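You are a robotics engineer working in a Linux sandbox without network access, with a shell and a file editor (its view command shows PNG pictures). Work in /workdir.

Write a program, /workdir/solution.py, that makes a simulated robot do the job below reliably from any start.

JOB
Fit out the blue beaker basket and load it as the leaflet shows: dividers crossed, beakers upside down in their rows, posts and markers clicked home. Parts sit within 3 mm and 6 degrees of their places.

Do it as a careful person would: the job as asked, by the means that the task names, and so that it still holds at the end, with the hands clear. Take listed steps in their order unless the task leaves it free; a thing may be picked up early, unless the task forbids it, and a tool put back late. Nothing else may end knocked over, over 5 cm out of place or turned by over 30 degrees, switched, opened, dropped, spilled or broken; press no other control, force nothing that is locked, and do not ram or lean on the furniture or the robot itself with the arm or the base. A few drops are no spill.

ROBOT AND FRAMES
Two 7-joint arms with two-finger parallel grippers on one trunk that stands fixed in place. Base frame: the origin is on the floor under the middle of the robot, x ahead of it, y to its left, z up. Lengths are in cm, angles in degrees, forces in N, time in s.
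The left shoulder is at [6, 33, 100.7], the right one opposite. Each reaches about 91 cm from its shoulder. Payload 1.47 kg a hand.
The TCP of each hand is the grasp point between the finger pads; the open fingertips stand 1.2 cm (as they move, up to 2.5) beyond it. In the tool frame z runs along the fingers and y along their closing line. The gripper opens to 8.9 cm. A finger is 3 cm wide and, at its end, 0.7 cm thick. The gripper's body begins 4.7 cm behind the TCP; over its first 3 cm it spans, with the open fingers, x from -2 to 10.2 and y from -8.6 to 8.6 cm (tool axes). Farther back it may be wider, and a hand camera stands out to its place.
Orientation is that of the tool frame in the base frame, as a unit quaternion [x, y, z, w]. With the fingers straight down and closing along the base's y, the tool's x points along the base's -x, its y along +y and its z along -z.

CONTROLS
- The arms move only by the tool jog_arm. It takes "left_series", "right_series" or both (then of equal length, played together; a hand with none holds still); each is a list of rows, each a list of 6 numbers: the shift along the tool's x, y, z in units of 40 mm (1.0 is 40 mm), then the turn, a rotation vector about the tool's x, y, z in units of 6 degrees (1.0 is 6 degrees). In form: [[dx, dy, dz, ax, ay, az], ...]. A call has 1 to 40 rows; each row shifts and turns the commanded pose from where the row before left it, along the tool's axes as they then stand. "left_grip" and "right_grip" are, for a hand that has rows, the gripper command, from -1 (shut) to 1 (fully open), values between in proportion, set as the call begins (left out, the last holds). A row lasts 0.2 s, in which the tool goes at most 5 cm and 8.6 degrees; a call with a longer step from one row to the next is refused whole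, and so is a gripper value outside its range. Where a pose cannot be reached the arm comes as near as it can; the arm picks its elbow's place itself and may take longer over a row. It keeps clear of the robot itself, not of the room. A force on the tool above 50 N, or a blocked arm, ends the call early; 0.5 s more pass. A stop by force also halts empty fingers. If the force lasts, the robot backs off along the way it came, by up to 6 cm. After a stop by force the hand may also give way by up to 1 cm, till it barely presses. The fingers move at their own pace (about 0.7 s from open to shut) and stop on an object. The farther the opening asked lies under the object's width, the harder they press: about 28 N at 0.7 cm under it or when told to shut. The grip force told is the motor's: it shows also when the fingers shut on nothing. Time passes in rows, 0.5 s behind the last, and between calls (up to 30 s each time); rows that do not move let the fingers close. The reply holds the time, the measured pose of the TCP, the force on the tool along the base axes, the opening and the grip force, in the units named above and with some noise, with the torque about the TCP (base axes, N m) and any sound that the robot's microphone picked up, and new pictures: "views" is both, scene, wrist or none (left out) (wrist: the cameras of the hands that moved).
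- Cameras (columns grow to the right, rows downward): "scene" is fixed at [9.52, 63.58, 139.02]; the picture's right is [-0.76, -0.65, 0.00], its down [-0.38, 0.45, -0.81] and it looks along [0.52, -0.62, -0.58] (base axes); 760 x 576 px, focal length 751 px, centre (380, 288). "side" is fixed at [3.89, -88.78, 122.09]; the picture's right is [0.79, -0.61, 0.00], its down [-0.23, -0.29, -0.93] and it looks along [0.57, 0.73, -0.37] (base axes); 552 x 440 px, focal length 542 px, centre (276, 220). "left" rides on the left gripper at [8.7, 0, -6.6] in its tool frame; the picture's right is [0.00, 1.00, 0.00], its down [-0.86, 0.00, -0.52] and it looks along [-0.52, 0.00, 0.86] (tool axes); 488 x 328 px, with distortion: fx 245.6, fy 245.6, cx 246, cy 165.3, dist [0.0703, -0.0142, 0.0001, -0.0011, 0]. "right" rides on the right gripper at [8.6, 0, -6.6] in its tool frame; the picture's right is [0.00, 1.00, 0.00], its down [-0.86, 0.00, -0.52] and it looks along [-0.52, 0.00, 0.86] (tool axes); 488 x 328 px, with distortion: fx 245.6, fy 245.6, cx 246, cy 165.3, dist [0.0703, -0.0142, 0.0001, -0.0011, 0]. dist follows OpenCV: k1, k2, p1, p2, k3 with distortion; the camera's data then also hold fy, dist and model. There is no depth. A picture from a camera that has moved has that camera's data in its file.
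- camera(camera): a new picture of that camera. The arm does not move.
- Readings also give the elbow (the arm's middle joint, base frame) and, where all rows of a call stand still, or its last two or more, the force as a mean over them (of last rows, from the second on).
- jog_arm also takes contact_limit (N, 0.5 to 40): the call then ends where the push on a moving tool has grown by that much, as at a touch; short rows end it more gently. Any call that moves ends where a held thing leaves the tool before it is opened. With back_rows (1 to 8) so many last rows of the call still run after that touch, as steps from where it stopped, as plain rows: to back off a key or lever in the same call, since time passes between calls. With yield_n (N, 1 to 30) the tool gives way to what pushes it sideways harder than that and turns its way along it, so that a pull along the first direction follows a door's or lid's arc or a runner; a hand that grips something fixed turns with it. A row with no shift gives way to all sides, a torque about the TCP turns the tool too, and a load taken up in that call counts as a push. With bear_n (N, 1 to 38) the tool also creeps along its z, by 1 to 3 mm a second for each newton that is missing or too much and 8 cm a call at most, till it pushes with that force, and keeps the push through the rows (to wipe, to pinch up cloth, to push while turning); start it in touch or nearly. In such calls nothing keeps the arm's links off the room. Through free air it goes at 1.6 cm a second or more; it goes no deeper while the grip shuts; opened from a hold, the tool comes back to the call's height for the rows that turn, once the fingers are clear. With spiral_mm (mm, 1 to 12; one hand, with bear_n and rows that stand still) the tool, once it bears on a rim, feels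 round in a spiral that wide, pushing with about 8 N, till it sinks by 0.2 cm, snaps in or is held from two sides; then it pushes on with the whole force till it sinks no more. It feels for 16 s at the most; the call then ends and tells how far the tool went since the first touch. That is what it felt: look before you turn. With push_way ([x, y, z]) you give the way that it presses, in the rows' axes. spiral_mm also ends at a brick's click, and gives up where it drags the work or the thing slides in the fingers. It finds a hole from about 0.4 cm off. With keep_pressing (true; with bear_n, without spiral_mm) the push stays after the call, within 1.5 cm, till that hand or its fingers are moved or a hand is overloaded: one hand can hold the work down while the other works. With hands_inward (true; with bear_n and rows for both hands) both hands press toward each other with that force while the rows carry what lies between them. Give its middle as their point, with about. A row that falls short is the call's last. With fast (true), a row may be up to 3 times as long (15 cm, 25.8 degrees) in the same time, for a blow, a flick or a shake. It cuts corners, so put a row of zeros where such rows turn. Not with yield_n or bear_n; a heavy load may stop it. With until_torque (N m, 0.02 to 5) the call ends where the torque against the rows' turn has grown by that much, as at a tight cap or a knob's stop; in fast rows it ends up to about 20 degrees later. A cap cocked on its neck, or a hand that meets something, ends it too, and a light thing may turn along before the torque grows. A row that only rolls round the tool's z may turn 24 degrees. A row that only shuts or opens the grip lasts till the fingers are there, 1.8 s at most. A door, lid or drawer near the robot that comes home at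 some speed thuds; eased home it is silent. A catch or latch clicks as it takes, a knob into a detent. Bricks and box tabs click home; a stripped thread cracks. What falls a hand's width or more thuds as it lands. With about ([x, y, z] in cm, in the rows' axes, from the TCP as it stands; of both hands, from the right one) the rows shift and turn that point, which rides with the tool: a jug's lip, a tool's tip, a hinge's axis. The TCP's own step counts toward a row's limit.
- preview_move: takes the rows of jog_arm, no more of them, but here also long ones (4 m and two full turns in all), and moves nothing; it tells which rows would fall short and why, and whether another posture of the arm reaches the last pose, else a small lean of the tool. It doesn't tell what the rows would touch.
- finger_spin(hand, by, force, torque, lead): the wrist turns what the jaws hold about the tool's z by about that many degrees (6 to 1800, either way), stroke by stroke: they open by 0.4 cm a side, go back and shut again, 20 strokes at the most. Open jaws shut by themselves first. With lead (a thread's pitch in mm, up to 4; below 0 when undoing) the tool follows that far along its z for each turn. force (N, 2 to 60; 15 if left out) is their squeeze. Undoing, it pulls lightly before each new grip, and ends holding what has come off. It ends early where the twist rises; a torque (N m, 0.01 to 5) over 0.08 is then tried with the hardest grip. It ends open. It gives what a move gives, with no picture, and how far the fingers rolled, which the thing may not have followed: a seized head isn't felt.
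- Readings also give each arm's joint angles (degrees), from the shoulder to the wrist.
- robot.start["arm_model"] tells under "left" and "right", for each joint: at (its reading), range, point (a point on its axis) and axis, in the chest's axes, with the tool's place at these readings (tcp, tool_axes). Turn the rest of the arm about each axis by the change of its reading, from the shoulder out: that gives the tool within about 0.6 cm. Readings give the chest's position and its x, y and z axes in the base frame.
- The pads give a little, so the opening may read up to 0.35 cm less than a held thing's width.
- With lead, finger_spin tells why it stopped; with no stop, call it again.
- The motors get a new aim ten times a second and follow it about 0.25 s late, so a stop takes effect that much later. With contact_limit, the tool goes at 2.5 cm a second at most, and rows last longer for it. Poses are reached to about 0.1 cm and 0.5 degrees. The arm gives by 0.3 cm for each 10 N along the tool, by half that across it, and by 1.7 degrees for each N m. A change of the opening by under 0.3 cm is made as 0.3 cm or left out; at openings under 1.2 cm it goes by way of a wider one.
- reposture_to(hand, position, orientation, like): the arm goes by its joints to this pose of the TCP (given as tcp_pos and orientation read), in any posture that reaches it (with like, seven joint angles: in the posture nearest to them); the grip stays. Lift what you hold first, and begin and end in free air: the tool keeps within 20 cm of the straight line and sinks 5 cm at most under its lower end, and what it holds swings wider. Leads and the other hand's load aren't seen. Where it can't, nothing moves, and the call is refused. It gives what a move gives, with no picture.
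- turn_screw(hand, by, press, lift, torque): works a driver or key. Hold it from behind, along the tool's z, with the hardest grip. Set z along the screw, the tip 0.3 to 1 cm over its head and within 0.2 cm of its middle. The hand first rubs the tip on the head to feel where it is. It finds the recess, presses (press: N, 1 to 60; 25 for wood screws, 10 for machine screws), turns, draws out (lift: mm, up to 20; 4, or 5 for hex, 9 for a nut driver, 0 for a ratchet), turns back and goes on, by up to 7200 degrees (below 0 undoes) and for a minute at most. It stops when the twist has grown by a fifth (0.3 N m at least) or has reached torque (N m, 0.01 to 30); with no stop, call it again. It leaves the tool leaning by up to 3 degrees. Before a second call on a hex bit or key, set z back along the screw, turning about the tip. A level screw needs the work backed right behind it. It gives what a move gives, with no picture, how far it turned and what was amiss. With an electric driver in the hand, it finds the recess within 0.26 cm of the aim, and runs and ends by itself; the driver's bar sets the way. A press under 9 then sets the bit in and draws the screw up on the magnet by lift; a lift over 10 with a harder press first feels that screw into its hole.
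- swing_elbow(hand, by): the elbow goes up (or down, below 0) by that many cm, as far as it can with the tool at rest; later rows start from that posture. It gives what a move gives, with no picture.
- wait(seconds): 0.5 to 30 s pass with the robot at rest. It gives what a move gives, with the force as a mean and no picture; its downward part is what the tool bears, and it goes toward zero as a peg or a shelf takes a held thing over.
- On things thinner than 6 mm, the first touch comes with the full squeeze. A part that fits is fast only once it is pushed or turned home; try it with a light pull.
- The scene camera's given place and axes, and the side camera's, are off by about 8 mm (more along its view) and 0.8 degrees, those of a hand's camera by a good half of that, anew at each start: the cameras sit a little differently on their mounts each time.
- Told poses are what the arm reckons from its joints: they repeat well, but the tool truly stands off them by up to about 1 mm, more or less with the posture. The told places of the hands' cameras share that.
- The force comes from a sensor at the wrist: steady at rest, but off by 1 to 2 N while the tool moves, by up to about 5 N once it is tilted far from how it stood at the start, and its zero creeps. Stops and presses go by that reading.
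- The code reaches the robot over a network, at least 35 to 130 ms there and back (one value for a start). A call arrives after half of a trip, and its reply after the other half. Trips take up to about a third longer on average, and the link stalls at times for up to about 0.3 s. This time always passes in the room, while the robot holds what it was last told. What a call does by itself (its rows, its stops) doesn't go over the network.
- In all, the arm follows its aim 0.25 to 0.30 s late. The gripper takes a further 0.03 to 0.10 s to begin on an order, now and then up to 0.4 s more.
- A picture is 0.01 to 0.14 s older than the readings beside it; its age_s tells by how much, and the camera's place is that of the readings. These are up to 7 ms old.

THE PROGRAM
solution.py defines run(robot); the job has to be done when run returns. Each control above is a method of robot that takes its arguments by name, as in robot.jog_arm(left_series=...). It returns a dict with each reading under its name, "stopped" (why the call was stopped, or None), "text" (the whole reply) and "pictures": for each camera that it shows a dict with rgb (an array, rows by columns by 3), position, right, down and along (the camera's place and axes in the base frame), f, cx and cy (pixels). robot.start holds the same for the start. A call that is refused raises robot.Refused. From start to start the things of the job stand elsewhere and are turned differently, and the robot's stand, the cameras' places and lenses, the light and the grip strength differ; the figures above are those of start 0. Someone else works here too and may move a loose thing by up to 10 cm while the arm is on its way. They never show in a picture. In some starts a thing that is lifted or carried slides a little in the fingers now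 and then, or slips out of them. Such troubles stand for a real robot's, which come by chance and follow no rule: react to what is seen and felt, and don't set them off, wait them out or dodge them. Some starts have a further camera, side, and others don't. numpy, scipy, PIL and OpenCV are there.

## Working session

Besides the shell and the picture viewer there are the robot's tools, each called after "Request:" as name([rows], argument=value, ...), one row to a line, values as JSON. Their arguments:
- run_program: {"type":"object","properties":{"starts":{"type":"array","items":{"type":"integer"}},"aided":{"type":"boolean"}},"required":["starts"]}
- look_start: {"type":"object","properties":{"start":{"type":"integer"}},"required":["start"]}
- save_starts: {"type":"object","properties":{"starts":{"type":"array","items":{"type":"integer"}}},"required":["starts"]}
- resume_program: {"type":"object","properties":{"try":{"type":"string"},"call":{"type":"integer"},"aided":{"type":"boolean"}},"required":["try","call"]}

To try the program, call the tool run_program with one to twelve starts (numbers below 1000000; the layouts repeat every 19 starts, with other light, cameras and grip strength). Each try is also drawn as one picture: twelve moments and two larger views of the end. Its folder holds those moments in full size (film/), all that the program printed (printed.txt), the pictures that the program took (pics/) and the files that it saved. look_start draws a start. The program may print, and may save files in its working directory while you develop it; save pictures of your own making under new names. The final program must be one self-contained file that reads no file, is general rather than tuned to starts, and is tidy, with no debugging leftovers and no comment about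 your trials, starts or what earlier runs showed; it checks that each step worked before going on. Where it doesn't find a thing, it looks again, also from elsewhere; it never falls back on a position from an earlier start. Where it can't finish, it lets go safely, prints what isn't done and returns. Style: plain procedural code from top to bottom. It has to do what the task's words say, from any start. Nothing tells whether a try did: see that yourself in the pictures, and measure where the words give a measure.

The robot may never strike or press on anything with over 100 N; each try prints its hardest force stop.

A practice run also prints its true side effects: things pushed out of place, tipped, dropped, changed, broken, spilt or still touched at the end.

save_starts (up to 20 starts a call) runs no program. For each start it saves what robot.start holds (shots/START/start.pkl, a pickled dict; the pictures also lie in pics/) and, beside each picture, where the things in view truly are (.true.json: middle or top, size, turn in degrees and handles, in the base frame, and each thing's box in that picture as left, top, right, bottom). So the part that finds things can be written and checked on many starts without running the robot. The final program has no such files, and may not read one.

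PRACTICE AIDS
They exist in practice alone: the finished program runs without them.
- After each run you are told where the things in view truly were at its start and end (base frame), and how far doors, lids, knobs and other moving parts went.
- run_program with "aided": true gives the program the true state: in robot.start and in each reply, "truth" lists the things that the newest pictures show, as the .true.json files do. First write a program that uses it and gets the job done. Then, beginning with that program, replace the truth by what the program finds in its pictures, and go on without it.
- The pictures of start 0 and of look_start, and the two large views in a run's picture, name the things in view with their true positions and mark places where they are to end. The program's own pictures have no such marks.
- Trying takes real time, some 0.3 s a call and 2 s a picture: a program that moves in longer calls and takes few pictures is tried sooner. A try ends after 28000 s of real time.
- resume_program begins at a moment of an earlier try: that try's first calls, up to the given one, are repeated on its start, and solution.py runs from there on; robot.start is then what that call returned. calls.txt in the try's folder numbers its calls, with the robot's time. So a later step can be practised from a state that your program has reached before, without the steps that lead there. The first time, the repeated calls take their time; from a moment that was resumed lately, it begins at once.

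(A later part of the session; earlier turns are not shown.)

View /workdir/v/s.png

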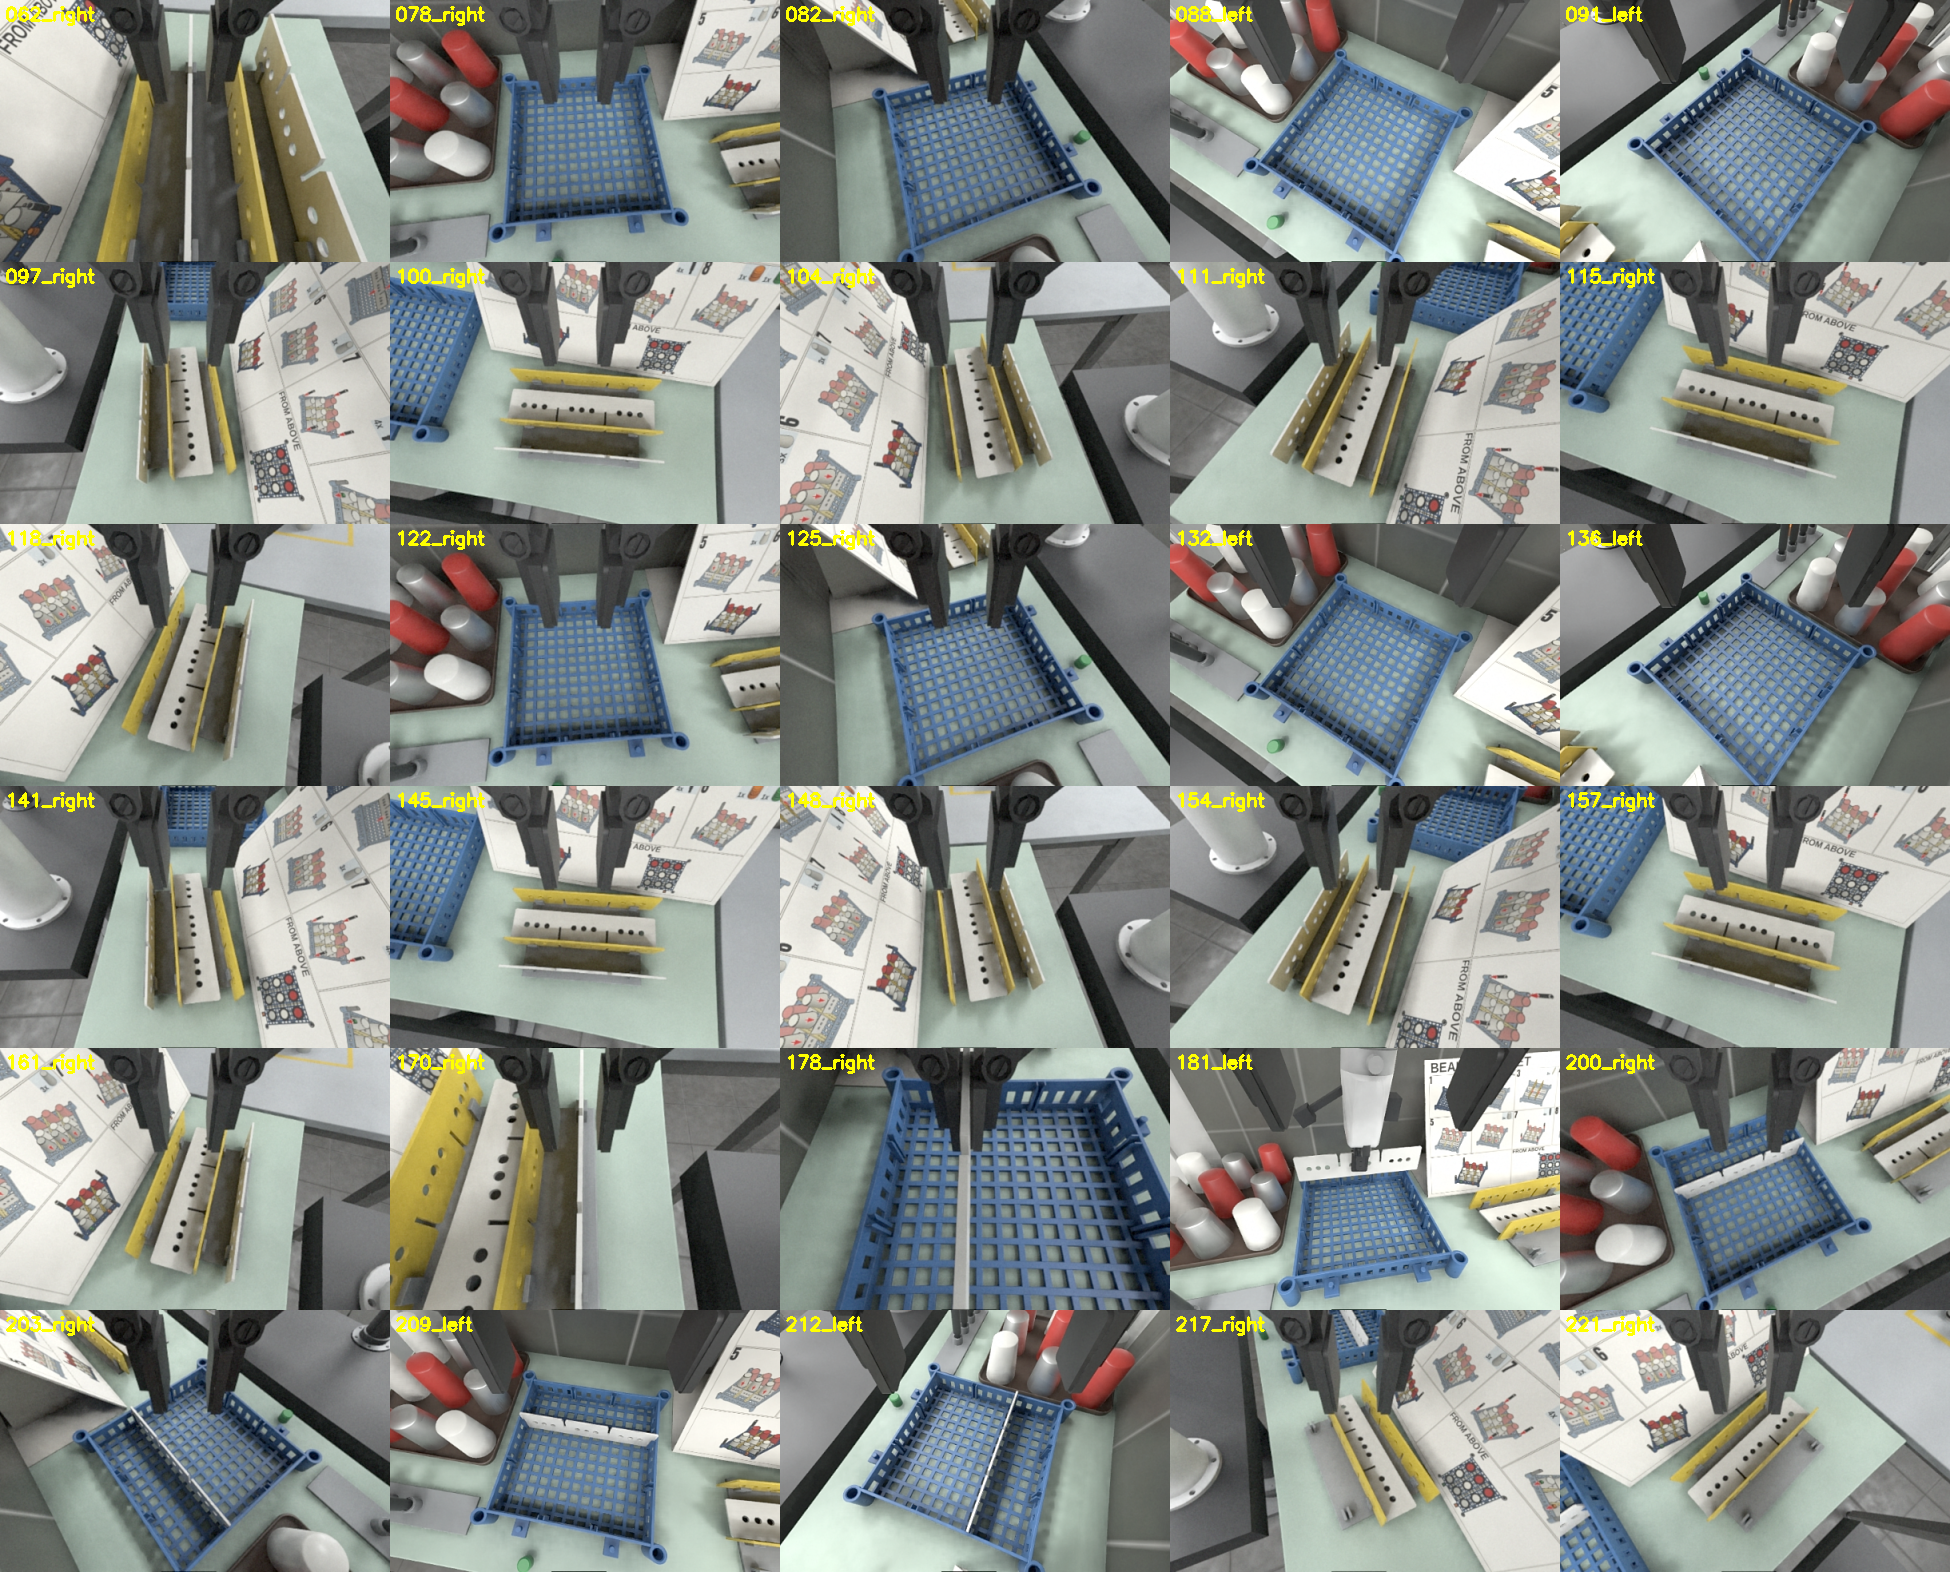

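```bash
cd /workdir && cat src/g_work.py
```

```text
# ---------------------------------------------------------------- taking and placing

def holds(job, hand):
    """Whether the fingers are as far apart as the held part is wide."""
    width = job["held"][hand]["grip"]["width"]
    return max(0.15, width - 0.65) < opening(job, hand) < width + 0.9


def close_on(job, hand, thing, grip):
    """Shut the fingers on a part, which centres itself between them. Tells whether they hold it."""
    miss = as_step(inverse(tool(job, hand)) @ thing["pose"] @ grip["pose"])
    set_fingers(job, hand, 0)
    thing["in hand"], thing["grip"] = nudge(miss * (1, 0, 1, 0, 1, 0)) @ inverse(grip["pose"]), grip
    job["held"][hand] = thing
    return holds(job, hand)


def let_go(job, hand):
    """Open the fingers and draw them back."""
    thing, job["held"][hand] = job["held"][hand], None
    set_fingers(job, hand, thing["grip"]["open"])
    glide(job, hand, [backed(job["aim"][hand], 4.5)], 1.2)


def deepest(job, thing, grip):
    """The tool's pose for a grip on a fallen part: a little deeper, or else short of an edge beside it that the
    fingers would clamp too."""
    tools = [backed(thing["pose"] @ grip["pose"], back) for back in np.arange(-0.15, 0.5, 0.05)]
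    wide, shut = (clearances(tools, points, without(job["things"], thing)) for points in shutting(grip))
    return next(itertools.compress(tools, shut > np.minimum(wide - 0.05, 0.08)), tools[-1])


def take(job, plan):
    """Check that a part is where it was seen, grip it and lift it. Tells what went wrong, or None."""
    hand, thing, grip = plan["hand"], plan["thing"], plan["grip"]
    fallen = "fallen" in thing
    thing["pose"] = thing["came from"] = plan["start"]
    vacate(job, thing)
    watched = thing["kind"] in DIVIDERS and hand == "right" and not fallen
    if not watched:
        park(job, other(hand))
    set_fingers(job, hand, grip["open"])
    job["failed"][hand].append(thing["pose"] @ grip["pose"])
    trouble = travel(job, hand, backed(thing["pose"] @ grip["pose"], APPROACH))
    if trouble or not in_reach(job, hand, [thing["pose"] @ grip["pose"]]):
        return trouble or NO_WAY
    if watched:
        stand_by(job, "left", thing["kind"])
    before, picture = position(thing), snap(job, hand)
    spread = (0.3, 0.3, 0.06, 1.0, 1.0, 1.0) if fallen else (0.3, 0.3, 0, 0, 0, 1.0 if thing["kind"] in DIVIDERS else 0)
    if showing(thing, [picture], job["things"], 20):
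        match = fit(thing, [picture], job["things"], spread, (8, 5, 3, 2))
        if match < (0.25 if fallen else 0.4) or np.linalg.norm(position(thing) - before) > 0.6:
            return "not where it was seen"
    pose = deepest(job, thing, grip) if fallen else thing["pose"] @ grip["pose"]
    touched = glide(job, hand, [backed(pose, 4.0), pose], 0.4, contact_limit=4)
    if touched and np.linalg.norm(tool(job, hand)[:3, 3] - pose[:3, 3]) > (1.0 if fallen else 0.5):
        glide(job, hand, [backed(pose, APPROACH)], 1.2)
        return "the fingers met something"
    if not close_on(job, hand, thing, grip) or opening(job, hand) > 1.04 * grip["width"] + 0.06:
        let_go(job, hand)
        return "the fingers didn't close on it alone"
    glide(job, hand, [raised(job["aim"][hand], 3.0)], 0.6)
    if not holds(job, hand):
        return "lost"
    job["failed"][hand].pop()
    return None


def stand_by(job, hand, kind):
    """Bring a hand to where its camera sees both the basket and a part that hangs over it, a divider from its side."""
    yaw = 10 if kind == "white divider" else 50
    go_and_face(job, hand, job["basket"]["pose"][:3, 3] + (0, 0, 8), 38, -yaw if hand == "left" else yaw, 20)


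def measure_in_hand(job, hand, pictures):
    """Find how a part sits in the fingers, where it may have slid or swung, if the pictures show it well enough."""
    thing, frame = job["held"][hand], tool(job, hand) @ shift(z=1.2)
    frame = frame @ turn("y", np.degrees(np.arctan2(frame[2, 0], frame[2, 2])))
    loosely = (0.3, 0.03, 0.4, 0.3, 4.0 if "fallen" in thing else 1.5, 0.3)
    spread = loosely if "fallen" in thing or len(pictures) > 1 else (0.05, 0.03, 0.2, 0.3, 0.6, 0.3)
    others, tries = without(job["things"], thing), [dict(thing)]
    marks = [fit(tries[0], pictures, others, spread, (10, 6, 3, 2), frame)]
    if marks[0] < (0.62 if thing["kind"] in DIVIDERS else 0.5) and thing["kind"] not in MARKERS:
        slides = itertools.product(np.arange(-2, 2.1, 0.4), np.arange(-2, 3.7, 0.4), range(-45, 46, 3))
        poses = frame @ nudge([(x, 0, z, 0, angle, 0) for x, z, angle in slides]) @ inverse(frame) @ thing["pose"]
        tries.append({**thing, "pose": best_pose(thing, poses, pictures, others, 0.3)})
        marks.append(fit(tries[1], pictures, others, loosely, (6, 4, 3, 2), frame) - 0.2)
    if max(marks) > 0.25:
        thing["pose"] = tries[np.argmax(marks)]["pose"]
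        thing["in hand"] = inverse(tool(job, hand)) @ thing["pose"]


def overhang(marker, picture):
    """The share of a marker's colour that shows outside its outline, on a strip that runs down a picture through it."""
    centre = apply(inverse(picture["pose"]), position(marker))
    strip = apply(picture["pose"], 1.5 * (centre + [(x, y, 0) for x in (-0.4, 0, 0.4) for y in np.arange(-3, 3, 0.05)]))
    coloured = strip[likeness(marker["kind"], colours_at(picture, strip)) > 0.6]
    return (~hidden(coloured, {**picture, "own": []}, [marker])).sum() / (len(coloured) + 1)


def look_before_placing(job, hand, from_both):
    """Measure the basket and the part that hangs over it, with the other hand's camera too if need be.
    Tells what is wrong, or None."""
    thing, pictures = job["held"][hand], [snap(job, hand)]
    found = follow_basket(job, pictures)
    if from_both or not found:
        stand_by(job, other(hand), thing["kind"])
        side, basket = snap(job, other(hand)), dict(job["basket"])
        side["own"].append(hand_at(tool(job, hand), opening(job, hand)))
        pictures.append(side)
        if not found:
            found = find_basket_again(job, pictures)
        elif fit(basket, [side], without(job["things"], job["basket"]), [0.2] * 6) > 0.5:
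            side["pose"] = job["basket"]["pose"] @ inverse(basket["pose"]) @ side["pose"]
    if not (found and holds(job, hand)):
        return "lost" if found else "basket not found"
    measure_in_hand(job, hand, pictures)
    return ASKEW if thing["kind"] in MARKERS and overhang(thing, pictures[0]) > 0.12 else None


def carry(job, hand, pose):
    """Bring the held part to a pose. Tells what went wrong, or None."""
    goal = pose @ inverse(job["held"][hand]["in hand"])
    trouble = travel(job, hand, goal)
    if trouble == NO_WAY and strayed(job, hand):
        park(job, hand)
        trouble = travel(job, hand, goal)
    return trouble if holds(job, hand) else "lost"


def lead(job, hand, pose, step, limit):
    """Lead the held part straight to a pose, or until it touches. Tells why it stopped short, or None."""
    return glide(job, hand, [pose @ inverse(job["held"][hand]["in hand"])], step, contact_limit=limit)


def height_over(job, hand, goal):
    return job["held"][hand]["pose"][2, 3] - goal[2, 3]


def ease_off(job, hand):
    """Stop pressing down."""
    if np.linalg.norm(force(job, hand)) > 4:
        glide(job, hand, [tool(job, hand)], 0.5)


def seat_beaker(job, hand, goal, attempt):
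    """Stand a beaker on the basket's floor; do it over if the arm has come down a little to one side."""
    aim = goal
    for _ in range(3):
        if lead(job, hand, raised(aim, 0.8), 0.5, 4) or not lead(job, hand, raised(aim, -0.7), 0.2, 3):
            break
        miss = position(job["held"][hand])[:2] - goal[:2, 3]
        if np.linalg.norm(miss) < 0.09:
            break
        aim = shift(*-0.7 * miss) @ aim
    return height_over(job, hand, goal) < 0.6


def seat_divider(job, hand, goal, attempt):
    """A white divider has square corners and little play: one corner goes into its groove first and up to the wall."""
    rim, play = WALL_TOP - FLOOR, 0.45 if attempt % 3 else 0.2
    goal = goal @ shift(0, (0, 0, 0.12, -0.12)[attempt % 4])
    if job["held"][hand]["kind"] == "white divider":
        way = np.sign(goal[1, 0] * (goal[0, 3] - job["basket"]["pose"][0, 3]))
        corner = shift(12.03 * way)
        tilt = corner @ turn("y", 3 * way) @ inverse(corner)
        for rise in (rim + 0.8, rim - 0.7):
            if lead(job, hand, goal @ shift(-play * way, 0, rise) @ tilt, 0.4, 4):
                return False
        lead(job, hand, goal @ shift(play * way, 0, rim - 0.7) @ tilt, 0.1, 4)
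        goal = goal @ shift((play - 0.1) * way)
        if lead(job, hand, raised(goal, rim - 0.7), 0.15, 4):
            return False
    if not lead(job, hand, raised(goal, 0.8), 0.3, 7):
        lead(job, hand, raised(goal, -0.5), 0.15, 5)
    return height_over(job, hand, goal) < 0.35


def click_home(job, hand, goal, attempt):
    """Set a post into its socket or a marker onto its stud, feeling for it if need be, and push until it snaps.
    The hand gives way sideways, so as not to drag the basket along."""
    job["heard"], entered = "", 1.8 if job["held"][hand]["kind"] == "post" else 0.9
    lead(job, hand, raised(goal, 0.3), 0.25, 10)
    if height_over(job, hand, goal) > entered and attempt > 1:
        jog(job, hand, [[0.0] * 6] * 3, bear_n=10, spiral_mm=4, push_way=(-tool(job, hand)[2, :3]).tolist())
        job["aim"][hand] = tool(job, hand)
    for _ in range(7):
        going_in = holds(job, hand) and -0.5 < height_over(job, hand, goal) < entered
        if "snap" in job["heard"] or not going_in or force(job, hand)[2] > 28:
            break
        if glide(job, hand, [shift(*0.035 * force(job, hand)[:2], -0.45) @ job["aim"][hand]], 0.15):
            break
    return "snap" in job["heard"]


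def press_home(job, hand, thing):
    """Where the grip is too weak for the snap, let go and, if the part stays standing, push on its top with the
    lowest edge of the shut fingers. Tells whether it snapped."""
    park(job, other(hand))
    let_go(job, hand)
    if fit(thing, [snap(job, hand)], job["things"], (0.1, 0.1, 0.4, 0, 0, 0)) < 0.4:
        return False
    aim = job["aim"][hand]
    edge = apply(aim, (np.clip(-6 * aim[2, 0], -1.2, 1.2), 0, fingertips(0)))
    touching = shift(*(apply(thing["pose"], (0, 0, HEIGHT[thing["kind"]])) - edge)) @ aim
    if not glide(job, hand, [raised(touching, 1.5)], 0.8, contact_limit=4):
        set_fingers(job, hand, 0)
        glide(job, hand, [raised(touching, -2.5)], 0.2, contact_limit=30)
    glide(job, hand, [raised(job["aim"][hand], 4.0)], 1.2)
    return "snap" in job["heard"]


def put(job, hand, place, twist):
    """Take the held part to its place, turned on its axis by `twist`, and seat it. Tells what went wrong, or None."""
    thing = job["held"][hand]
    seat = {"divider": seat_divider, "beaker": seat_beaker}.get(family(thing["kind"]), click_home)
    hover, trouble = HOVER[family(thing["kind"])], None
    for attempt in range(6):
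        above = raised(goal_of(job, place) @ twist, hover)
        if trouble == "not seated":
            glide(job, hand, [above @ inverse(thing["in hand"])], 0.8)
        trouble = carry(job, hand, above)
        if trouble == NO_WAY:
            job["failed"][hand].append(goal_of(job, place) @ twist @ inverse(thing["in hand"]))
        trouble = trouble or look_before_placing(job, hand, thing["kind"] in DIVIDERS or attempt > 1)
        if trouble:
            return trouble
        goal = goal_of(job, place) @ twist
        points = hand_skin(thing["grip"]["width"])
        if clearances([goal @ inverse(thing["in hand"])], points, without(job["things"], thing))[0] < -0.3:
            return ASKEW
        if np.linalg.norm(position(thing)[:2] - goal[:2, 3]) > 1.0 or lean(thing["pose"]) > 6:
            continue
        lead(job, hand, raised(goal, hover - 0.7), 0.4, 4)
        seated = seat(job, hand, goal, attempt)
        sliding = force(job, hand)[2] > 4 and height_over(job, hand, goal) < (0.3 if attempt > 1 else -0.5)
        ease_off(job, hand)
        if not holds(job, hand):
            return "lost"
        if seated:
            let_go(job, hand)
            return finish(job, hand, thing, place)
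        if sliding and seat is click_home:
            thing["pose"], thing["in hand"] = goal, inverse(tool(job, hand)) @ goal
            return finish(job, hand, thing, place) if press_home(job, hand, thing) else "no click"
        trouble = "not seated"
    return trouble or "basket keeps moving"


def finish(job, hand, thing, place):
    """Enter a seated part as being in its place; a beaker only if a picture shows it well within the limits there."""
    thing.pop("fallen", None)
    if thing["kind"] not in BEAKERS:
        thing["pose"], place["thing"] = goal_of(job, place), thing
        return None
    picture = snap(job, hand)
    follow_basket(job, [picture])
    thing["pose"] = shift(*position(thing)[:2], goal_of(job, place)[2, 3])
    if fit(thing, [picture], job["things"], (0.3, 0.3, 0, 0, 0, 0), (6, 4, 2, 2)) < 0.35:
        return "not standing in its cell"
    check_beakers(job)
    return None


def set_down(job, hand, pose):
    """Lower the held part at a pose until it touches, and let it go. Tells what went wrong, or None."""
    thing = job["held"][hand]
    trouble = carry(job, hand, raised(pose, 3.0))
    if trouble:
        return trouble
    measure_in_hand(job, hand, [snap(job, hand)])
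    lead(job, hand, raised(pose, -1.0), 0.2, 3)
    let_go(job, hand)
    if lean(pose) > 1 or np.linalg.norm(thing["pose"][:3, 3] - pose[:3, 3]) > 0.7:
        return "laid down"
    thing["pose"] = shift(*position(thing)[:2], pose[2, 3])
    thing.pop("fallen", None)
    return None


def give_up_hold(job, hand):
    """Free a hand after trouble: put what it holds back where it came from, or else down where it is."""
    thing = job["held"][hand]
    if holds(job, hand):
        glide(job, hand, [raised(job["aim"][hand], 3.0)], 0.8)
        back = raised(thing["came from"], 3.0)
        if np.isinf(tilt_cost(back @ inverse(thing["in hand"]))):
            back = shift(*(apply(back, middle(thing)) - position(thing))[:2]) @ thing["pose"]
        carry(job, hand, back)
    if holds(job, hand):
        drop = apply(thing["pose"], part_skin(thing["kind"]))[:, 2].min() - job["level"]
        lead(job, hand, raised(thing["pose"], -drop - 0.5), 0.3, 3)
    let_go(job, hand)


def hand_over(job, giver, finishing):
    """Pass the held part to the other hand. Tells what went wrong, or None."""
    taker, thing = other(giver), job["held"][giver]
    held = inverse(thing["in hand"])
    passes = (plan_pass(job, giver, thing, held, thing["grip"]["open"], finishing, twice) for twice in (False, True))
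    passed = next(filter(None, passes), None)
    if passed is None:
        return "no way to pass it on"
    grip = passed[1]
    set_fingers(job, taker, grip["open"])
    trouble = "no place to meet"
    for pose in itertools.islice(meetings(job, thing, {giver: held, taker: grip["pose"]}), 0, 40, 8):
        park(job, taker)
        trouble = carry(job, giver, pose) or travel(job, taker, pose @ grip["pose"] @ shift(z=-APPROACH - 1))
        if trouble in (None, "lost"):
            break
    if trouble:
        return trouble
    pictures = [snap(job, hand) for hand in HANDS]
    for picture, hand in zip(pictures, HANDS[::-1]):
        picture["own"].append(hand_at(tool(job, hand), opening(job, hand)))
    if not holds(job, giver):
        return "lost"
    measure_in_hand(job, giver, pictures)
    pose = thing["pose"] @ grip["pose"]
    touched = glide(job, taker, [pose @ shift(z=-5), pose], 0.5, contact_limit=4)
    if touched or not close_on(job, taker, dict(thing), grip):
        job["held"][taker] = None
        set_fingers(job, taker, grip["open"])
        glide(job, taker, [pose @ shift(z=-APPROACH)], 1.2)
        return "the other hand missed it"
    job["held"][giver] = None
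    set_fingers(job, giver, thing["grip"]["open"])
    thing.update(job["held"][taker])
    job["held"][taker] = thing
    glide(job, giver, [job["aim"][giver] @ shift(z=-APPROACH)], 1.2)
    park(job, giver)
    return None if holds(job, taker) else "lost"


def relay(job, plan, place):
    """Pick a part up, pass it between the hands until one can place it, and do so. Tells what went wrong, or None."""
    hand, thing = plan["hand"], plan["thing"]
    trouble = take(job, plan)
    for _ in range(3):
        trouble = trouble or hand_over(job, hand, plan["finishing"])
        if trouble:
            return trouble
        hand, goal = other(hand), goal_of(job, place)
        ends, costs, _ = stances(job, hand, thing, [goal], thing["grip"], without(job["things"], thing))
        if thing["grip"]["placing"] and len(ends):
            return put(job, hand, place, inverse(goal) @ ends[costs.argmin()])
    return "no grip to place it with"


def move(job, plan):
    return take(job, plan) or set_down(job, plan["hand"], plan["end"])


def in_the_way(job, place):
    """The loose parts that take up room in a place or over it."""
    points = apply(goal_of(job, place), part_skin(place["kind"]))
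    points = np.concatenate([points + (0, 0, rise) for rise in (0, 3, 6)])
    return [thing for thing in loose(job) if gaps(points, [thing]).min() < 0.3]


def neighbours(job, thing):
    """The beakers and loose markers that stand close around a part, the nearest first."""
    movable = [near for near in without(job["things"], thing) if near["kind"] in BEAKERS]
    movable += [near for near in without(loose(job), thing) if near["kind"] in MARKERS]
    distances = [gaps(apply(thing["pose"], part_skin(thing["kind"])), [near], 6.0).min() for near in movable]
    return [movable[k] for k in np.argsort(distances) if distances[k] < 5]


def hemmed_in(job):
    """A way to move a marker aside that the hands could no longer get at once the basket is loaded, or None."""
    later = without(job["things"], *[thing for thing in loose(job) if thing["kind"] not in MARKERS])
    later += [new_thing(place["kind"], goal_of(job, place)) for place in job["places"] if place["kind"] not in MARKERS]
    for place in job["places"]:
        for marker in loose(job, place["kind"]) if place["kind"] in MARKERS else ():
            direct = plan_move(job, [marker], [goal_of(job, place)], later)
            if not direct or direct["cost"] > 6:
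                plan = plan_aside(job, marker, goal_of(job, place), later)
                if plan:
                    return plan
    return None


def work_on(job, place):
    """One step toward filling a place. Gives the part that it dealt with, and what went wrong or None."""
    job["stances"] = {}
    blockers, choices, goal = in_the_way(job, place), loose(job, place["kind"]), goal_of(job, place)
    plan = hemmed_in(job) if place is job["places"][0] and place["tries"] < 4 else None
    if plan:
        return plan["thing"], move(job, plan)
    for blocker in blockers:
        if blocker["kind"] != place["kind"] or len(blockers) > 1:
            plan = plan_aside(job, blocker) or plan_laying(job, blocker)
            if plan:
                return blocker, move(job, plan)
    fallen = [thing for thing in choices if "fallen" in thing]
    first = fallen[:1] if place["tries"] < 5 else without(choices, *fallen)
    choices = [thing for thing in blockers if thing["kind"] == place["kind"]][:1] or first or fallen[:1] or choices
    if not choices:
        place["tries"] += 2
        return None, "not found"
    plan = plan_move(job, choices, [goal], job["things"], ("right",)) if place["kind"] in DIVIDERS else None
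    plan = plan or plan_move(job, choices, [goal], job["things"])
    if plan and (plan["cost"] < 7 or "fallen" not in plan["thing"]):
        return plan["thing"], take(job, plan) or put(job, plan["hand"], place, inverse(goal) @ plan["end"])
    return rescue(job, choices[0], place, plan)


def rescue(job, thing, place, direct):
    """One step for a part that no hand can well take straight to its place. Gives the same as work_on."""
    goal, laying = goal_of(job, place), plan_laying(job, thing)
    in_gap = laying and laying["grip"]["open"] < laying["grip"]["width"] + 1
    plan = plan_aside(job, thing, goal) or (laying if in_gap else None)
    if plan:
        return thing, move(job, plan)
    plan = plan_relay(job, thing, goal) if thing["kind"] not in MARKERS else None
    if plan:
        return thing, relay(job, plan, place)
    if direct:
        return thing, take(job, direct) or put(job, direct["hand"], place, inverse(goal) @ direct["end"])
    clearing = (plan_aside(job, neighbour, away_from=[thing]) for neighbour in neighbours(job, thing))
    plan = laying or next(filter(None, clearing), None)
    if plan:
        return plan["thing"], move(job, plan)
    place["tries"] += 2
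    return thing, "out of reach"


def recover(job, thing, place):
    """After trouble with a part: free the hands, and find out how things stand."""
    for hand in HANDS:
        if job["held"][hand] is not None:
            give_up_hold(job, hand)
    if thing is not None:
        forget(job, thing)
    look_again(job, job["last seen"].get((thing or place)["kind"], job["centre"]), 20 * (place["tries"] % 3))


def fill_places(job):
    """Work on the first open place until it is filled or has been tried too often, and so on."""
    while True:
        place = next((place for place in job["places"] if place["thing"] is None and place["tries"] < MOST_TRIES), None)
        if place is None:
            return
        while place["thing"] is None and place["tries"] < MOST_TRIES:
            place["tries"] += 1
            try:
                thing, trouble = work_on(job, place)
            except job["robot"].Refused as refusal:
                thing, trouble = None, str(refusal)
            if trouble:
                print(f"{place['kind']}: {trouble}")
            if trouble and (trouble != NO_WAY or any(job["held"].values())):
                recover(job, thing, place)


def run(robot):
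    job = {"robot": robot, "readings": dict(robot.start), "heard": "", "balance": {}, "things": [], "places": places(),
           "held": dict.fromkeys(HANDS), "failed": {hand: [] for hand in HANDS}, "last seen": {},
           "chance": np.random.default_rng(0)}
    job["aim"] = {hand: tool(job, hand) for hand in HANDS}
    job["mount"] = {hand: inverse(tool(job, hand)) @ told_pose(robot.start["pictures"][hand]) for hand in HANDS}
    job["shoulder"] = {hand: np.add(robot.start["chest position"], robot.start["arm_model"][hand]["point"][1])
                       for hand in HANDS}
    if survey(job):
        for _ in range(3):
            fill_places(job)
            pictures = look_about(job, OVERVIEWS)
            follow_basket(job, pictures)
            check_known(job, pictures)
            check_beakers(job)
            if all(place["thing"] is not None or place["tries"] >= MOST_TRIES for place in job["places"]):
                break
    for hand in HANDS:
        park(job, hand)
    undone = [place["kind"] for place in job["places"] if place["thing"] is None]
    print("Not done: " + ", ".join(undone) if undone else "The basket is fitted out and loaded.")
```

```bash
cd /workdir && cat src/e_plan.py
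```

```text
# ---------------------------------------------------------------- planning grips

# How high above its place a part is held for a last look, and how far off the hand stops before it takes one.
HOVER = {"divider": 9.0, "beaker": 6.8, "post": 4.0, "marker": 4.0}
APPROACH = 6.5
# For round parts: how far from an end the fingers cross the axis, how far their tips reach beyond it, and how far
# they may stand to one side of it. The first of each is the best.
ROUND_GRIPS = {"beaker": ((1.8, 0.9), (0.9,), ()),
               "post": ((2.8, 1.2), (1.1, 0.5, 0.0), (-0.5, 0.5)),
               "marker": ((0.7, 0.4), (0.7, 0.35, 0.0), (-0.35, 0.35, -0.7, 0.7))}


def places():
    """What goes where in the basket's frame, in the leaflet's order."""
    wanted = [("white divider", shift(x, 0, FLOOR) @ turn("z", 90)) for x in (GROOVE, -GROOVE)]
    wanted += [("yellow divider", shift(0, y, FLOOR)) for y in (-GROOVE, GROOVE)]
    wanted += [(kind, shift(x, y, FLOOR)) for kind, x in zip(BEAKERS, (CELL, 0, -CELL)) for y in (-CELL, 0, CELL)]
    wanted += [("post", shift(x, y, POST_FOOT)) for x in (SOCKET, -SOCKET) for y in (-SOCKET, SOCKET)]
    wanted += [(kind, shift(STUD_X, y, TAB_TOP)) for kind, y in zip(MARKERS, (-STUD_Y, STUD_Y))]
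    return [{"kind": kind, "pose": pose, "thing": None, "tries": 0} for kind, pose in wanted]


def round_holds(kind):
    """Ways to take a round part across its axis: the pose of the point between the fingertips, a cost, whether
    the part can be put into the basket so, and how far the fingers reach past its widest place."""
    depths, beyonds, asides = ROUND_GRIPS[family(kind)]
    top = HEIGHT[kind]
    heights = {top - depths[0]: 0, top - depths[1]: 0.9, top / 2: 0.3, depths[0]: 0.4, depths[1]: 1.0}
    for pitch, height, (rank, beyond) in itertools.product(range(-180, 180, 5), heights, enumerate(beyonds)):
        placing = abs(pitch) <= 60 and height >= top / 2
        if placing and (rank == 0 or abs(pitch) >= 30) or pitch % 15 == 0:
            for aside in (0,) + (asides if abs(pitch) <= 45 and rank == 0 and height > top / 2 else ()):
                tips = shift(aside, 0, height) @ pointing(0, pitch) @ shift(z=beyond)
                bite = beyond + 1.25 * abs(np.cos(np.radians(pitch)))
                yield tips, heights[height] + 0.5 * rank + 0.7 * abs(aside), placing, bite


def divider_holds(kind):
    """Ways to take a divider, told as for a round part: by its faces over any edge, or by its two long edges."""
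    top = HEIGHT[kind]
    edges = [(shift(x, 0, top), abs(x) / 3, abs(x) <= 2) for x in (0, -2, 2, -6.5, 6.5, -9.5, 9.5)]
    edges += [(upside_down(kind) @ shift(x, 0, top), 0.3 + abs(x) / 8, False) for x in (0, -3.5, 3.5, -7, 7, -10, 10)]
    edges += [(shift(12.03 * way, 0, top / 2) @ turn("y", 90 * way), 1.5, False) for way in (-1, 1)]
    for (edge, cost, placing), (depth, shallow) in itertools.product(edges, ((3.0, 0), (1.2, 0.9), (0.2, 2.0))):
        for pitch in range(-45, 46, 5 if placing else 15):
            tips = edge @ shift(z=-depth) @ pointing(0, pitch) @ shift(z=1.1)
            yield tips, cost + shallow, placing and depth > 1, depth + 1.1
    for x, side, pitch in itertools.product((0, -3.5, 3.5, -7, 7, -10, 10), (-90, 90), range(-40, 41, 20)):
        for beyond, slant in itertools.product((1.3, 0.45), (0, -20, 20)):
            depth = beyond + top / 2 * np.sin(np.radians(abs(slant)))
            tips = turn("x", side + slant) @ pointing(0, pitch) @ shift(z=depth)
            yield shift(x, 0, top / 2) @ tips, 1.5 - beyond / 2 + abs(slant) / 15, False, depth + 0.3


@functools.cache
def grips(kind):
    """All the ways to take a part. Each has the tool's pose in the part's frame, and the fingers' widths.
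    A slim part that lies in a gap can also be taken with the fingers barely open."""
    found = []
    for tips, cost, placing, bite in (divider_holds if kind in DIVIDERS else round_holds)(kind):
        local = apply(inverse(tips), part_skin(kind))
        between = local[(np.abs(local[:, 0]) < 1.4) & (local[:, 2] < 0)]
        width = round(2 * np.abs(between[:, 1]).max(), 1)
        pose = tips @ shift(z=-fingertips(width))
        if between[:, 2].min() > -6.0 and clearances([pose], PALM_SKIN, [new_thing(kind, np.eye(4))])[0] > 0.6:
            found.append({"pose": pose, "width": width, "open": round(max(width + 1.3, 2.2), 1),
                          "cost": cost, "placing": placing, "bite": bite})
    across = [grip for grip in found if family(kind) in ("post", "marker") and abs(grip["pose"][2, 2]) < 0.6]
    return found + [{**grip, "open": round(grip["width"] + 0.5, 1), "cost": max(grip["cost"] + 0.5, 1.3),
                     "placing": False} for grip in across]


@functools.cache
def twists(kind, step=10):
    """The turns about its own axis that leave a part as it was."""
    return np.array([turn("z", angle) for angle in range(0, 360, 180 if kind in DIVIDERS else step)])


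def backed(tools, by):
    """Tool poses drawn back from what they grip: as nearly straight up as open fingers can slide along it."""
    tools = np.array(tools)
    closing = tools[..., :3, 1]
    way = (0, 0, 1) - closing * closing[..., 2:] - 2 * np.abs(closing[..., 2:]) * tools[..., :3, 2]
    tools[..., :3, 3] += by * unit(way)
    return tools


def shutting(grip):
    """The hand's points as it begins to shut, and as it goes on to the end, with the fingers at their final length."""
    widths = grip["open"], round((grip["open"] + grip["width"]) / 2, 1), grip["width"]
    first, *later = (hand_skin(width) + (0, 0, fingertips(grip["width"]) - fingertips(width)) for width in widths)
    return first, np.concatenate(later)


def tilt_cost(tools):
    tilt = apart(tools[..., :3, 2], np.array((0, 0, -1)))
    return np.where(tilt < 62, 0.5 * (tilt / 28) ** 2, np.inf)


def stances(job, hand, thing, poses, grip, things, tight=False):
    """The ways for a hand to come to a grip on a part that has one of some poses, and to go again. If it is `tight`,
    the fingertips may touch what it lies on, but mustn't catch on anything as they shut, and had better get past its
    widest place. Gives the part's pose turned to suit each way, its cost, and the wrist's roll."""
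    poses = (np.asarray(poses)[:, None] @ twists(thing["kind"])).reshape(-1, 4, 4)
    tools = poses @ grip["pose"]
    lever = poses[:, :3, :3] @ (middle(thing) - apply(grip["pose"], (0, 0, fingertips(grip["width"]) - 1)))
    costs = (tilt_cost(tools) + 0.15 * np.linalg.norm(lever[:, :2], axis=1)
             + np.maximum(arm_cost(job, hand, tools), arm_cost(job, hand, backed(tools, APPROACH))))
    for failed in job["failed"][hand]:
        distances = np.linalg.norm(tools[:, :3, 3] - failed[:3, 3], axis=1)
        costs += (distances < 4) + 3 * ((distances < 1.5) & (np.abs(tools[:, :3, 1] @ failed[:3, 1]) > 0.9))
    points, room = hand_skin(grip["open"]), np.full(len(tools), 9.0)
    first, least = (0.4, 0.08) if tight else (0, 0.25)
    checks = [(points[::9], first, 0, things), (points, APPROACH, 3, things)]
    checks += [(points, back, 0, things) for back in (first, 1.5, 3.5, APPROACH)]
    checks += [(some, first, 0, without(things, job["table"])) for some in shutting(grip) if tight]
    for some, back, rise, near in checks:
        left = np.isfinite(costs) & (room > least)
        if left.any():
            room[left] = np.minimum(room[left], clearances(raised(backed(tools[left], back), rise), some, near, 1.3))
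    costs = costs + np.where(room > least, np.maximum(1.3 - room, 0) ** 2, np.inf)
    usable = np.isfinite(costs)
    if tight and grip["bite"] < 0.7 and usable.any():
        short = sum(0.2 * (clearances(backed(tools[usable], back), points, things) < 0.05) for back in (0, 0.2))
        costs[usable] += 5 * np.maximum(0.3 + short - grip["bite"], 0)
    return poses[usable], costs[usable], arm_strain(job, hand, tools)[3][usable]


def least_tilt_cost(kind, poses, grip):
    return tilt_cost(np.asarray(poses)[:, None] @ twists(kind) @ grip["pose"]).min()


def ways_to_take(job, hand, thing, grip, things):
    """The stances for taking a part as it lies; they are kept until the next step of the work."""
    key = hand, id(grip), thing["pose"].tobytes(), sum(known["pose"] for known in things).tobytes()
    if key not in job["stances"]:
        others = without(things, thing)
        job["stances"][key] = stances(job, hand, thing, [thing["pose"]], grip, others, "fallen" in thing)
    return job["stances"][key]


def plan_move(job, choices, goals, things, hands=HANDS, placing=True):
    """The best way for one hand to take one of some parts and set it down at one of some poses, or None."""
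    best, kind = {"cost": np.inf}, choices[0]["kind"]
    at_goal = things if len(choices) > 1 else without(things, choices[0])
    poses = [thing["pose"] for thing in choices]
    bounds = [(grip["cost"] + least_tilt_cost(kind, poses, grip), least_tilt_cost(kind, goals, grip), grip)
              for grip in grips(kind) if grip["placing"] or not placing]
    bounds.sort(key=lambda bound: bound[0] + bound[1])
    for (to_take, to_put, grip), hand in itertools.product(bounds, hands):
        if to_take + to_put + 0.5 >= best["cost"]:
            break
        if len(choices) == 1 and not len(ways_to_take(job, hand, choices[0], grip, things)[0]):
            continue
        ends, end_costs, end_rolls = stances(job, hand, choices[0], goals, grip, at_goal, not placing)
        for thing in choices if len(ends) and to_take + end_costs.min() < best["cost"] else ():
            starts, start_costs, rolls = ways_to_take(job, hand, thing, grip, things)
            costs = (grip["cost"] + (start_costs + np.abs(rolls - present_roll(job, hand)) / 900)[:, None] + end_costs
                     + np.abs(rolls[:, None] - end_rolls) / 200
                     + np.linalg.norm(ends[:, :3, 3] - position(thing), axis=1) / 100)
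            if costs.size and costs.min() < best["cost"]:
                first, last = np.unravel_index(costs.argmin(), costs.shape)
                best = {"cost": costs.min(), "hand": hand, "thing": thing, "grip": grip,
                        "start": starts[first], "end": ends[last]}
    return best if np.isfinite(best["cost"]) else None


def picks(job, thing, things):
    """All the ways to pick a part up, the best first."""
    found = []
    for grip, hand in itertools.product(grips(thing["kind"]), HANDS):
        if np.isfinite(least_tilt_cost(thing["kind"], [thing["pose"]], grip)):
            starts, costs, _ = ways_to_take(job, hand, thing, grip, things)
            if len(costs):
                found.append({"cost": grip["cost"] + costs.min(), "hand": hand, "thing": thing, "grip": grip,
                              "start": starts[costs.argmin()]})
    return sorted(found, key=lambda pick: pick["cost"])


def finishing_grips(job, hand, thing, goal):
    """The best grips with which a hand can put a part into its place, each with the whole cost of that."""
    found = []
    for grip in grips(thing["kind"]):
        if grip["placing"] and least_tilt_cost(thing["kind"], [goal], grip) < 1.4:
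            costs = stances(job, hand, thing, [goal], grip, without(job["things"], thing))[1]
            if len(costs):
                found.append((grip["cost"] + costs.min(), grip))
    return sorted(found, key=lambda pair: pair[0])[:40]


def second_grips(kind, held, width, offers):
    """Of some grips and their costs, those that the other hand can take on a part while the first holds it with the
    tool's pose `held` in the part's frame. Gives each with its pose turned to suit, the best first."""
    giver, found = [hand_at(held, width)], []
    for cost, grip in offers:
        tools = twists(kind, 30) @ grip["pose"]
        angles = apart(tools[:, :3, 2], held[:3, 2])
        room = np.where(np.abs(angles - 90) < 26, 9.0, 0)
        for step, ahead, away in ((9, 0, 0), (1, 0, 0), (1, 2, 0), (1, 4.5, 0), (1, 0, 2), (1, 0, 4.5)):
            left = room > 0.6
            if left.any():
                moved = shift(*(away * held[:3, 2])) @ tools[left] @ shift(z=-ahead)
                room[left] = np.minimum(room[left], clearances(moved, hand_skin(grip["open"])[::step], giver))
        costs = cost + 2 * np.maximum(1.6 - room, 0) ** 2 + ((angles - 85) / 25) ** 2
        found += [(costs[k], {**grip, "pose": tools[k]}) for k in np.flatnonzero(room > 0.6)]
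    return sorted(found, key=lambda pair: pair[0])


def meetings(job, thing, tools):
    """Poses low over the table at which both hands can hold a part, given their poses in its frame; the best first."""
    left, right = (tools[hand][:3, 2] for hand in HANDS)
    up, side = -unit(left + right), unit(right - left)
    frame = shift(*(tools["left"][:3, 3] + tools["right"][:3, 3]) / 2)
    frame[:3, :3] = np.c_[np.cross(side, up), side, up]
    choices = list(itertools.product((9, 15, 21), range(-24, 25, 12), (7, 10, 13, 16, 19, 23), (-30, 0, 30), (0, -15)))
    poses = np.array([shift(job["table"]["pose"][0, 3] + x, y, job["level"] + z) @ turn("z", yaw) @ turn("y", pitch)
                      for x, y, z, yaw, pitch in choices]) @ inverse(frame)
    costs = np.array([z / 6 + abs(yaw) / 60 + abs(pitch) / 30 + abs(x - 15) / 12 for x, _, z, yaw, pitch in choices])
    for hand in HANDS:
        costs += tilt_cost(poses @ tools[hand]) / 3
        costs += np.maximum(*(arm_cost(job, hand, poses @ tools[hand] @ shift(z=-back)) for back in (0, APPROACH)))
    points = np.concatenate([apply(tools[hand], hand_skin(6.0)[::3]) for hand in HANDS]
                            + [part_skin(thing["kind"])[::3]])
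    for k in np.argsort(costs)[:np.isfinite(costs).sum()]:
        if clearances([poses[k]], points, without(job["things"], thing))[0] > 2.2:
            yield poses[k]


def plan_pass(job, hand, thing, held, width, finishing, twice):
    """A grip for the other hand on a part that this one holds, with which it can put the part into its place or,
    with `twice`, hand it back for that. Gives the cost and the grip, or None."""
    kind = thing["kind"]
    plain = [(grip["cost"], grip) for grip in grips(kind) if grip["cost"] < 1.3][::3]
    for cost, grip in second_grips(kind, held, width, plain if twice else finishing[other(hand)])[:12]:
        if next(meetings(job, thing, {hand: held, other(hand): grip["pose"]}), None) is not None:
            if not twice or plan_pass(job, other(hand), thing, grip["pose"], grip["open"], finishing, False):
                return cost, grip
    return None


def plan_relay(job, thing, goal):
    """A way to pick a part up from which it can be passed from hand to hand and then put into its place, or None."""
    ways, best = picks(job, thing, job["things"]), {"cost": np.inf}
    finishing = {hand: finishing_grips(job, hand, thing, goal) for hand in HANDS if ways}
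    for twice, count in ((False, 30), (True, 5)):
        for way in [way for way in ways if finishing[way["hand"] if twice else other(way["hand"])]][:count]:
            if way["cost"] + 5 * twice < best["cost"]:
                passed = plan_pass(job, way["hand"], thing, way["grip"]["pose"], way["grip"]["open"], finishing, twice)
                if passed and way["cost"] + passed[0] + 5 * twice < best["cost"]:
                    best = {**way, "cost": way["cost"] + passed[0] + 5 * twice, "finishing": finishing}
    return best if np.isfinite(best["cost"]) else None


def spots(job, thing):
    """Some free level places on the tray and the table for a part to stand on, the most open ones first."""
    poses = on_table(job, 2.5, 0)
    inset = apply(inverse(job["table"]["pose"]), poses[:, :3, 3])
    poses = poses[(inset[:, 0] > 4) & (np.abs(inset[:, 1] + TABLE_LENGTH / 2) < TABLE_LENGTH / 2 - 7)]
    for tray in [thing for thing in job["things"] if thing["kind"] == "tray"]:
        poses = np.r_[poses, [tray["pose"] @ shift(x, y) for x in (-9, 0, 9) for y in (-8.2, 0, 8.2)]]
    others, radius = without(job["things"], thing), max(thing["shape"][0]["high"][0] + 0.4, 2.5)
    column = skin([revolved([(radius, 0.2), (radius + 1, 4), (radius + 1, 10)], sides=12)], 1.5)
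    poses = poses[clearances(poses, column, others) > 0.1]
    openness = np.minimum(gaps(poses[:, :3, 3] + (0, 0, 5), without(others, job["table"]), 12), 12)
    to_edge = np.minimum(apply(inverse(job["table"]["pose"]), poses[:, :3, 3])[:, 0], 10)
    return peaks(poses, 20 + openness + to_edge - np.linalg.norm(poses[:, :3, 3] - position(thing), axis=1) / 8, 7, 10)


def plan_aside(job, thing, goal=None, later=None, away_from=()):
    """A way to stand a beaker or a marker on a free spot, well away from some things. If there is a goal, it has to
    be able to go there from that spot, among the things as they are or as they will be `later`."""
    free = spots(job, thing) if thing["kind"] in BEAKERS + MARKERS else []
    free = [spot for spot in free if gaps(spot[None, :3, 3], away_from, 10.0)[0] > 9]
    for _ in range(3):
        plan = plan_move(job, [thing], free, job["things"], placing=False) if free else None
        if not plan or goal is None:
            return plan
        if plan_move(job, [new_thing(thing["kind"], plan["end"])], [goal], without(later or job["things"], thing)):
            return plan
        free = [spot for spot in free if np.linalg.norm(spot[:3, 3] - plan["end"][:3, 3]) > 9]
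    return None


def plan_laying(job, thing):
    """A way to lay a round part on its side on an open spot, with its top toward the robot."""
    radius = thing["shape"][0]["high"][0]
    goals = [shift(*spot[:3, 3]) @ shift(z=radius) @ turn("z", yaw) @ turn("y", 90) @ shift(*-middle(thing))
             for spot in spots(job, thing)[:3] for yaw in (150, 180, 210)]
    if not goals or thing["kind"] in DIVIDERS:
        return None
    return plan_move(job, [thing], goals, job["things"], placing=False)
```

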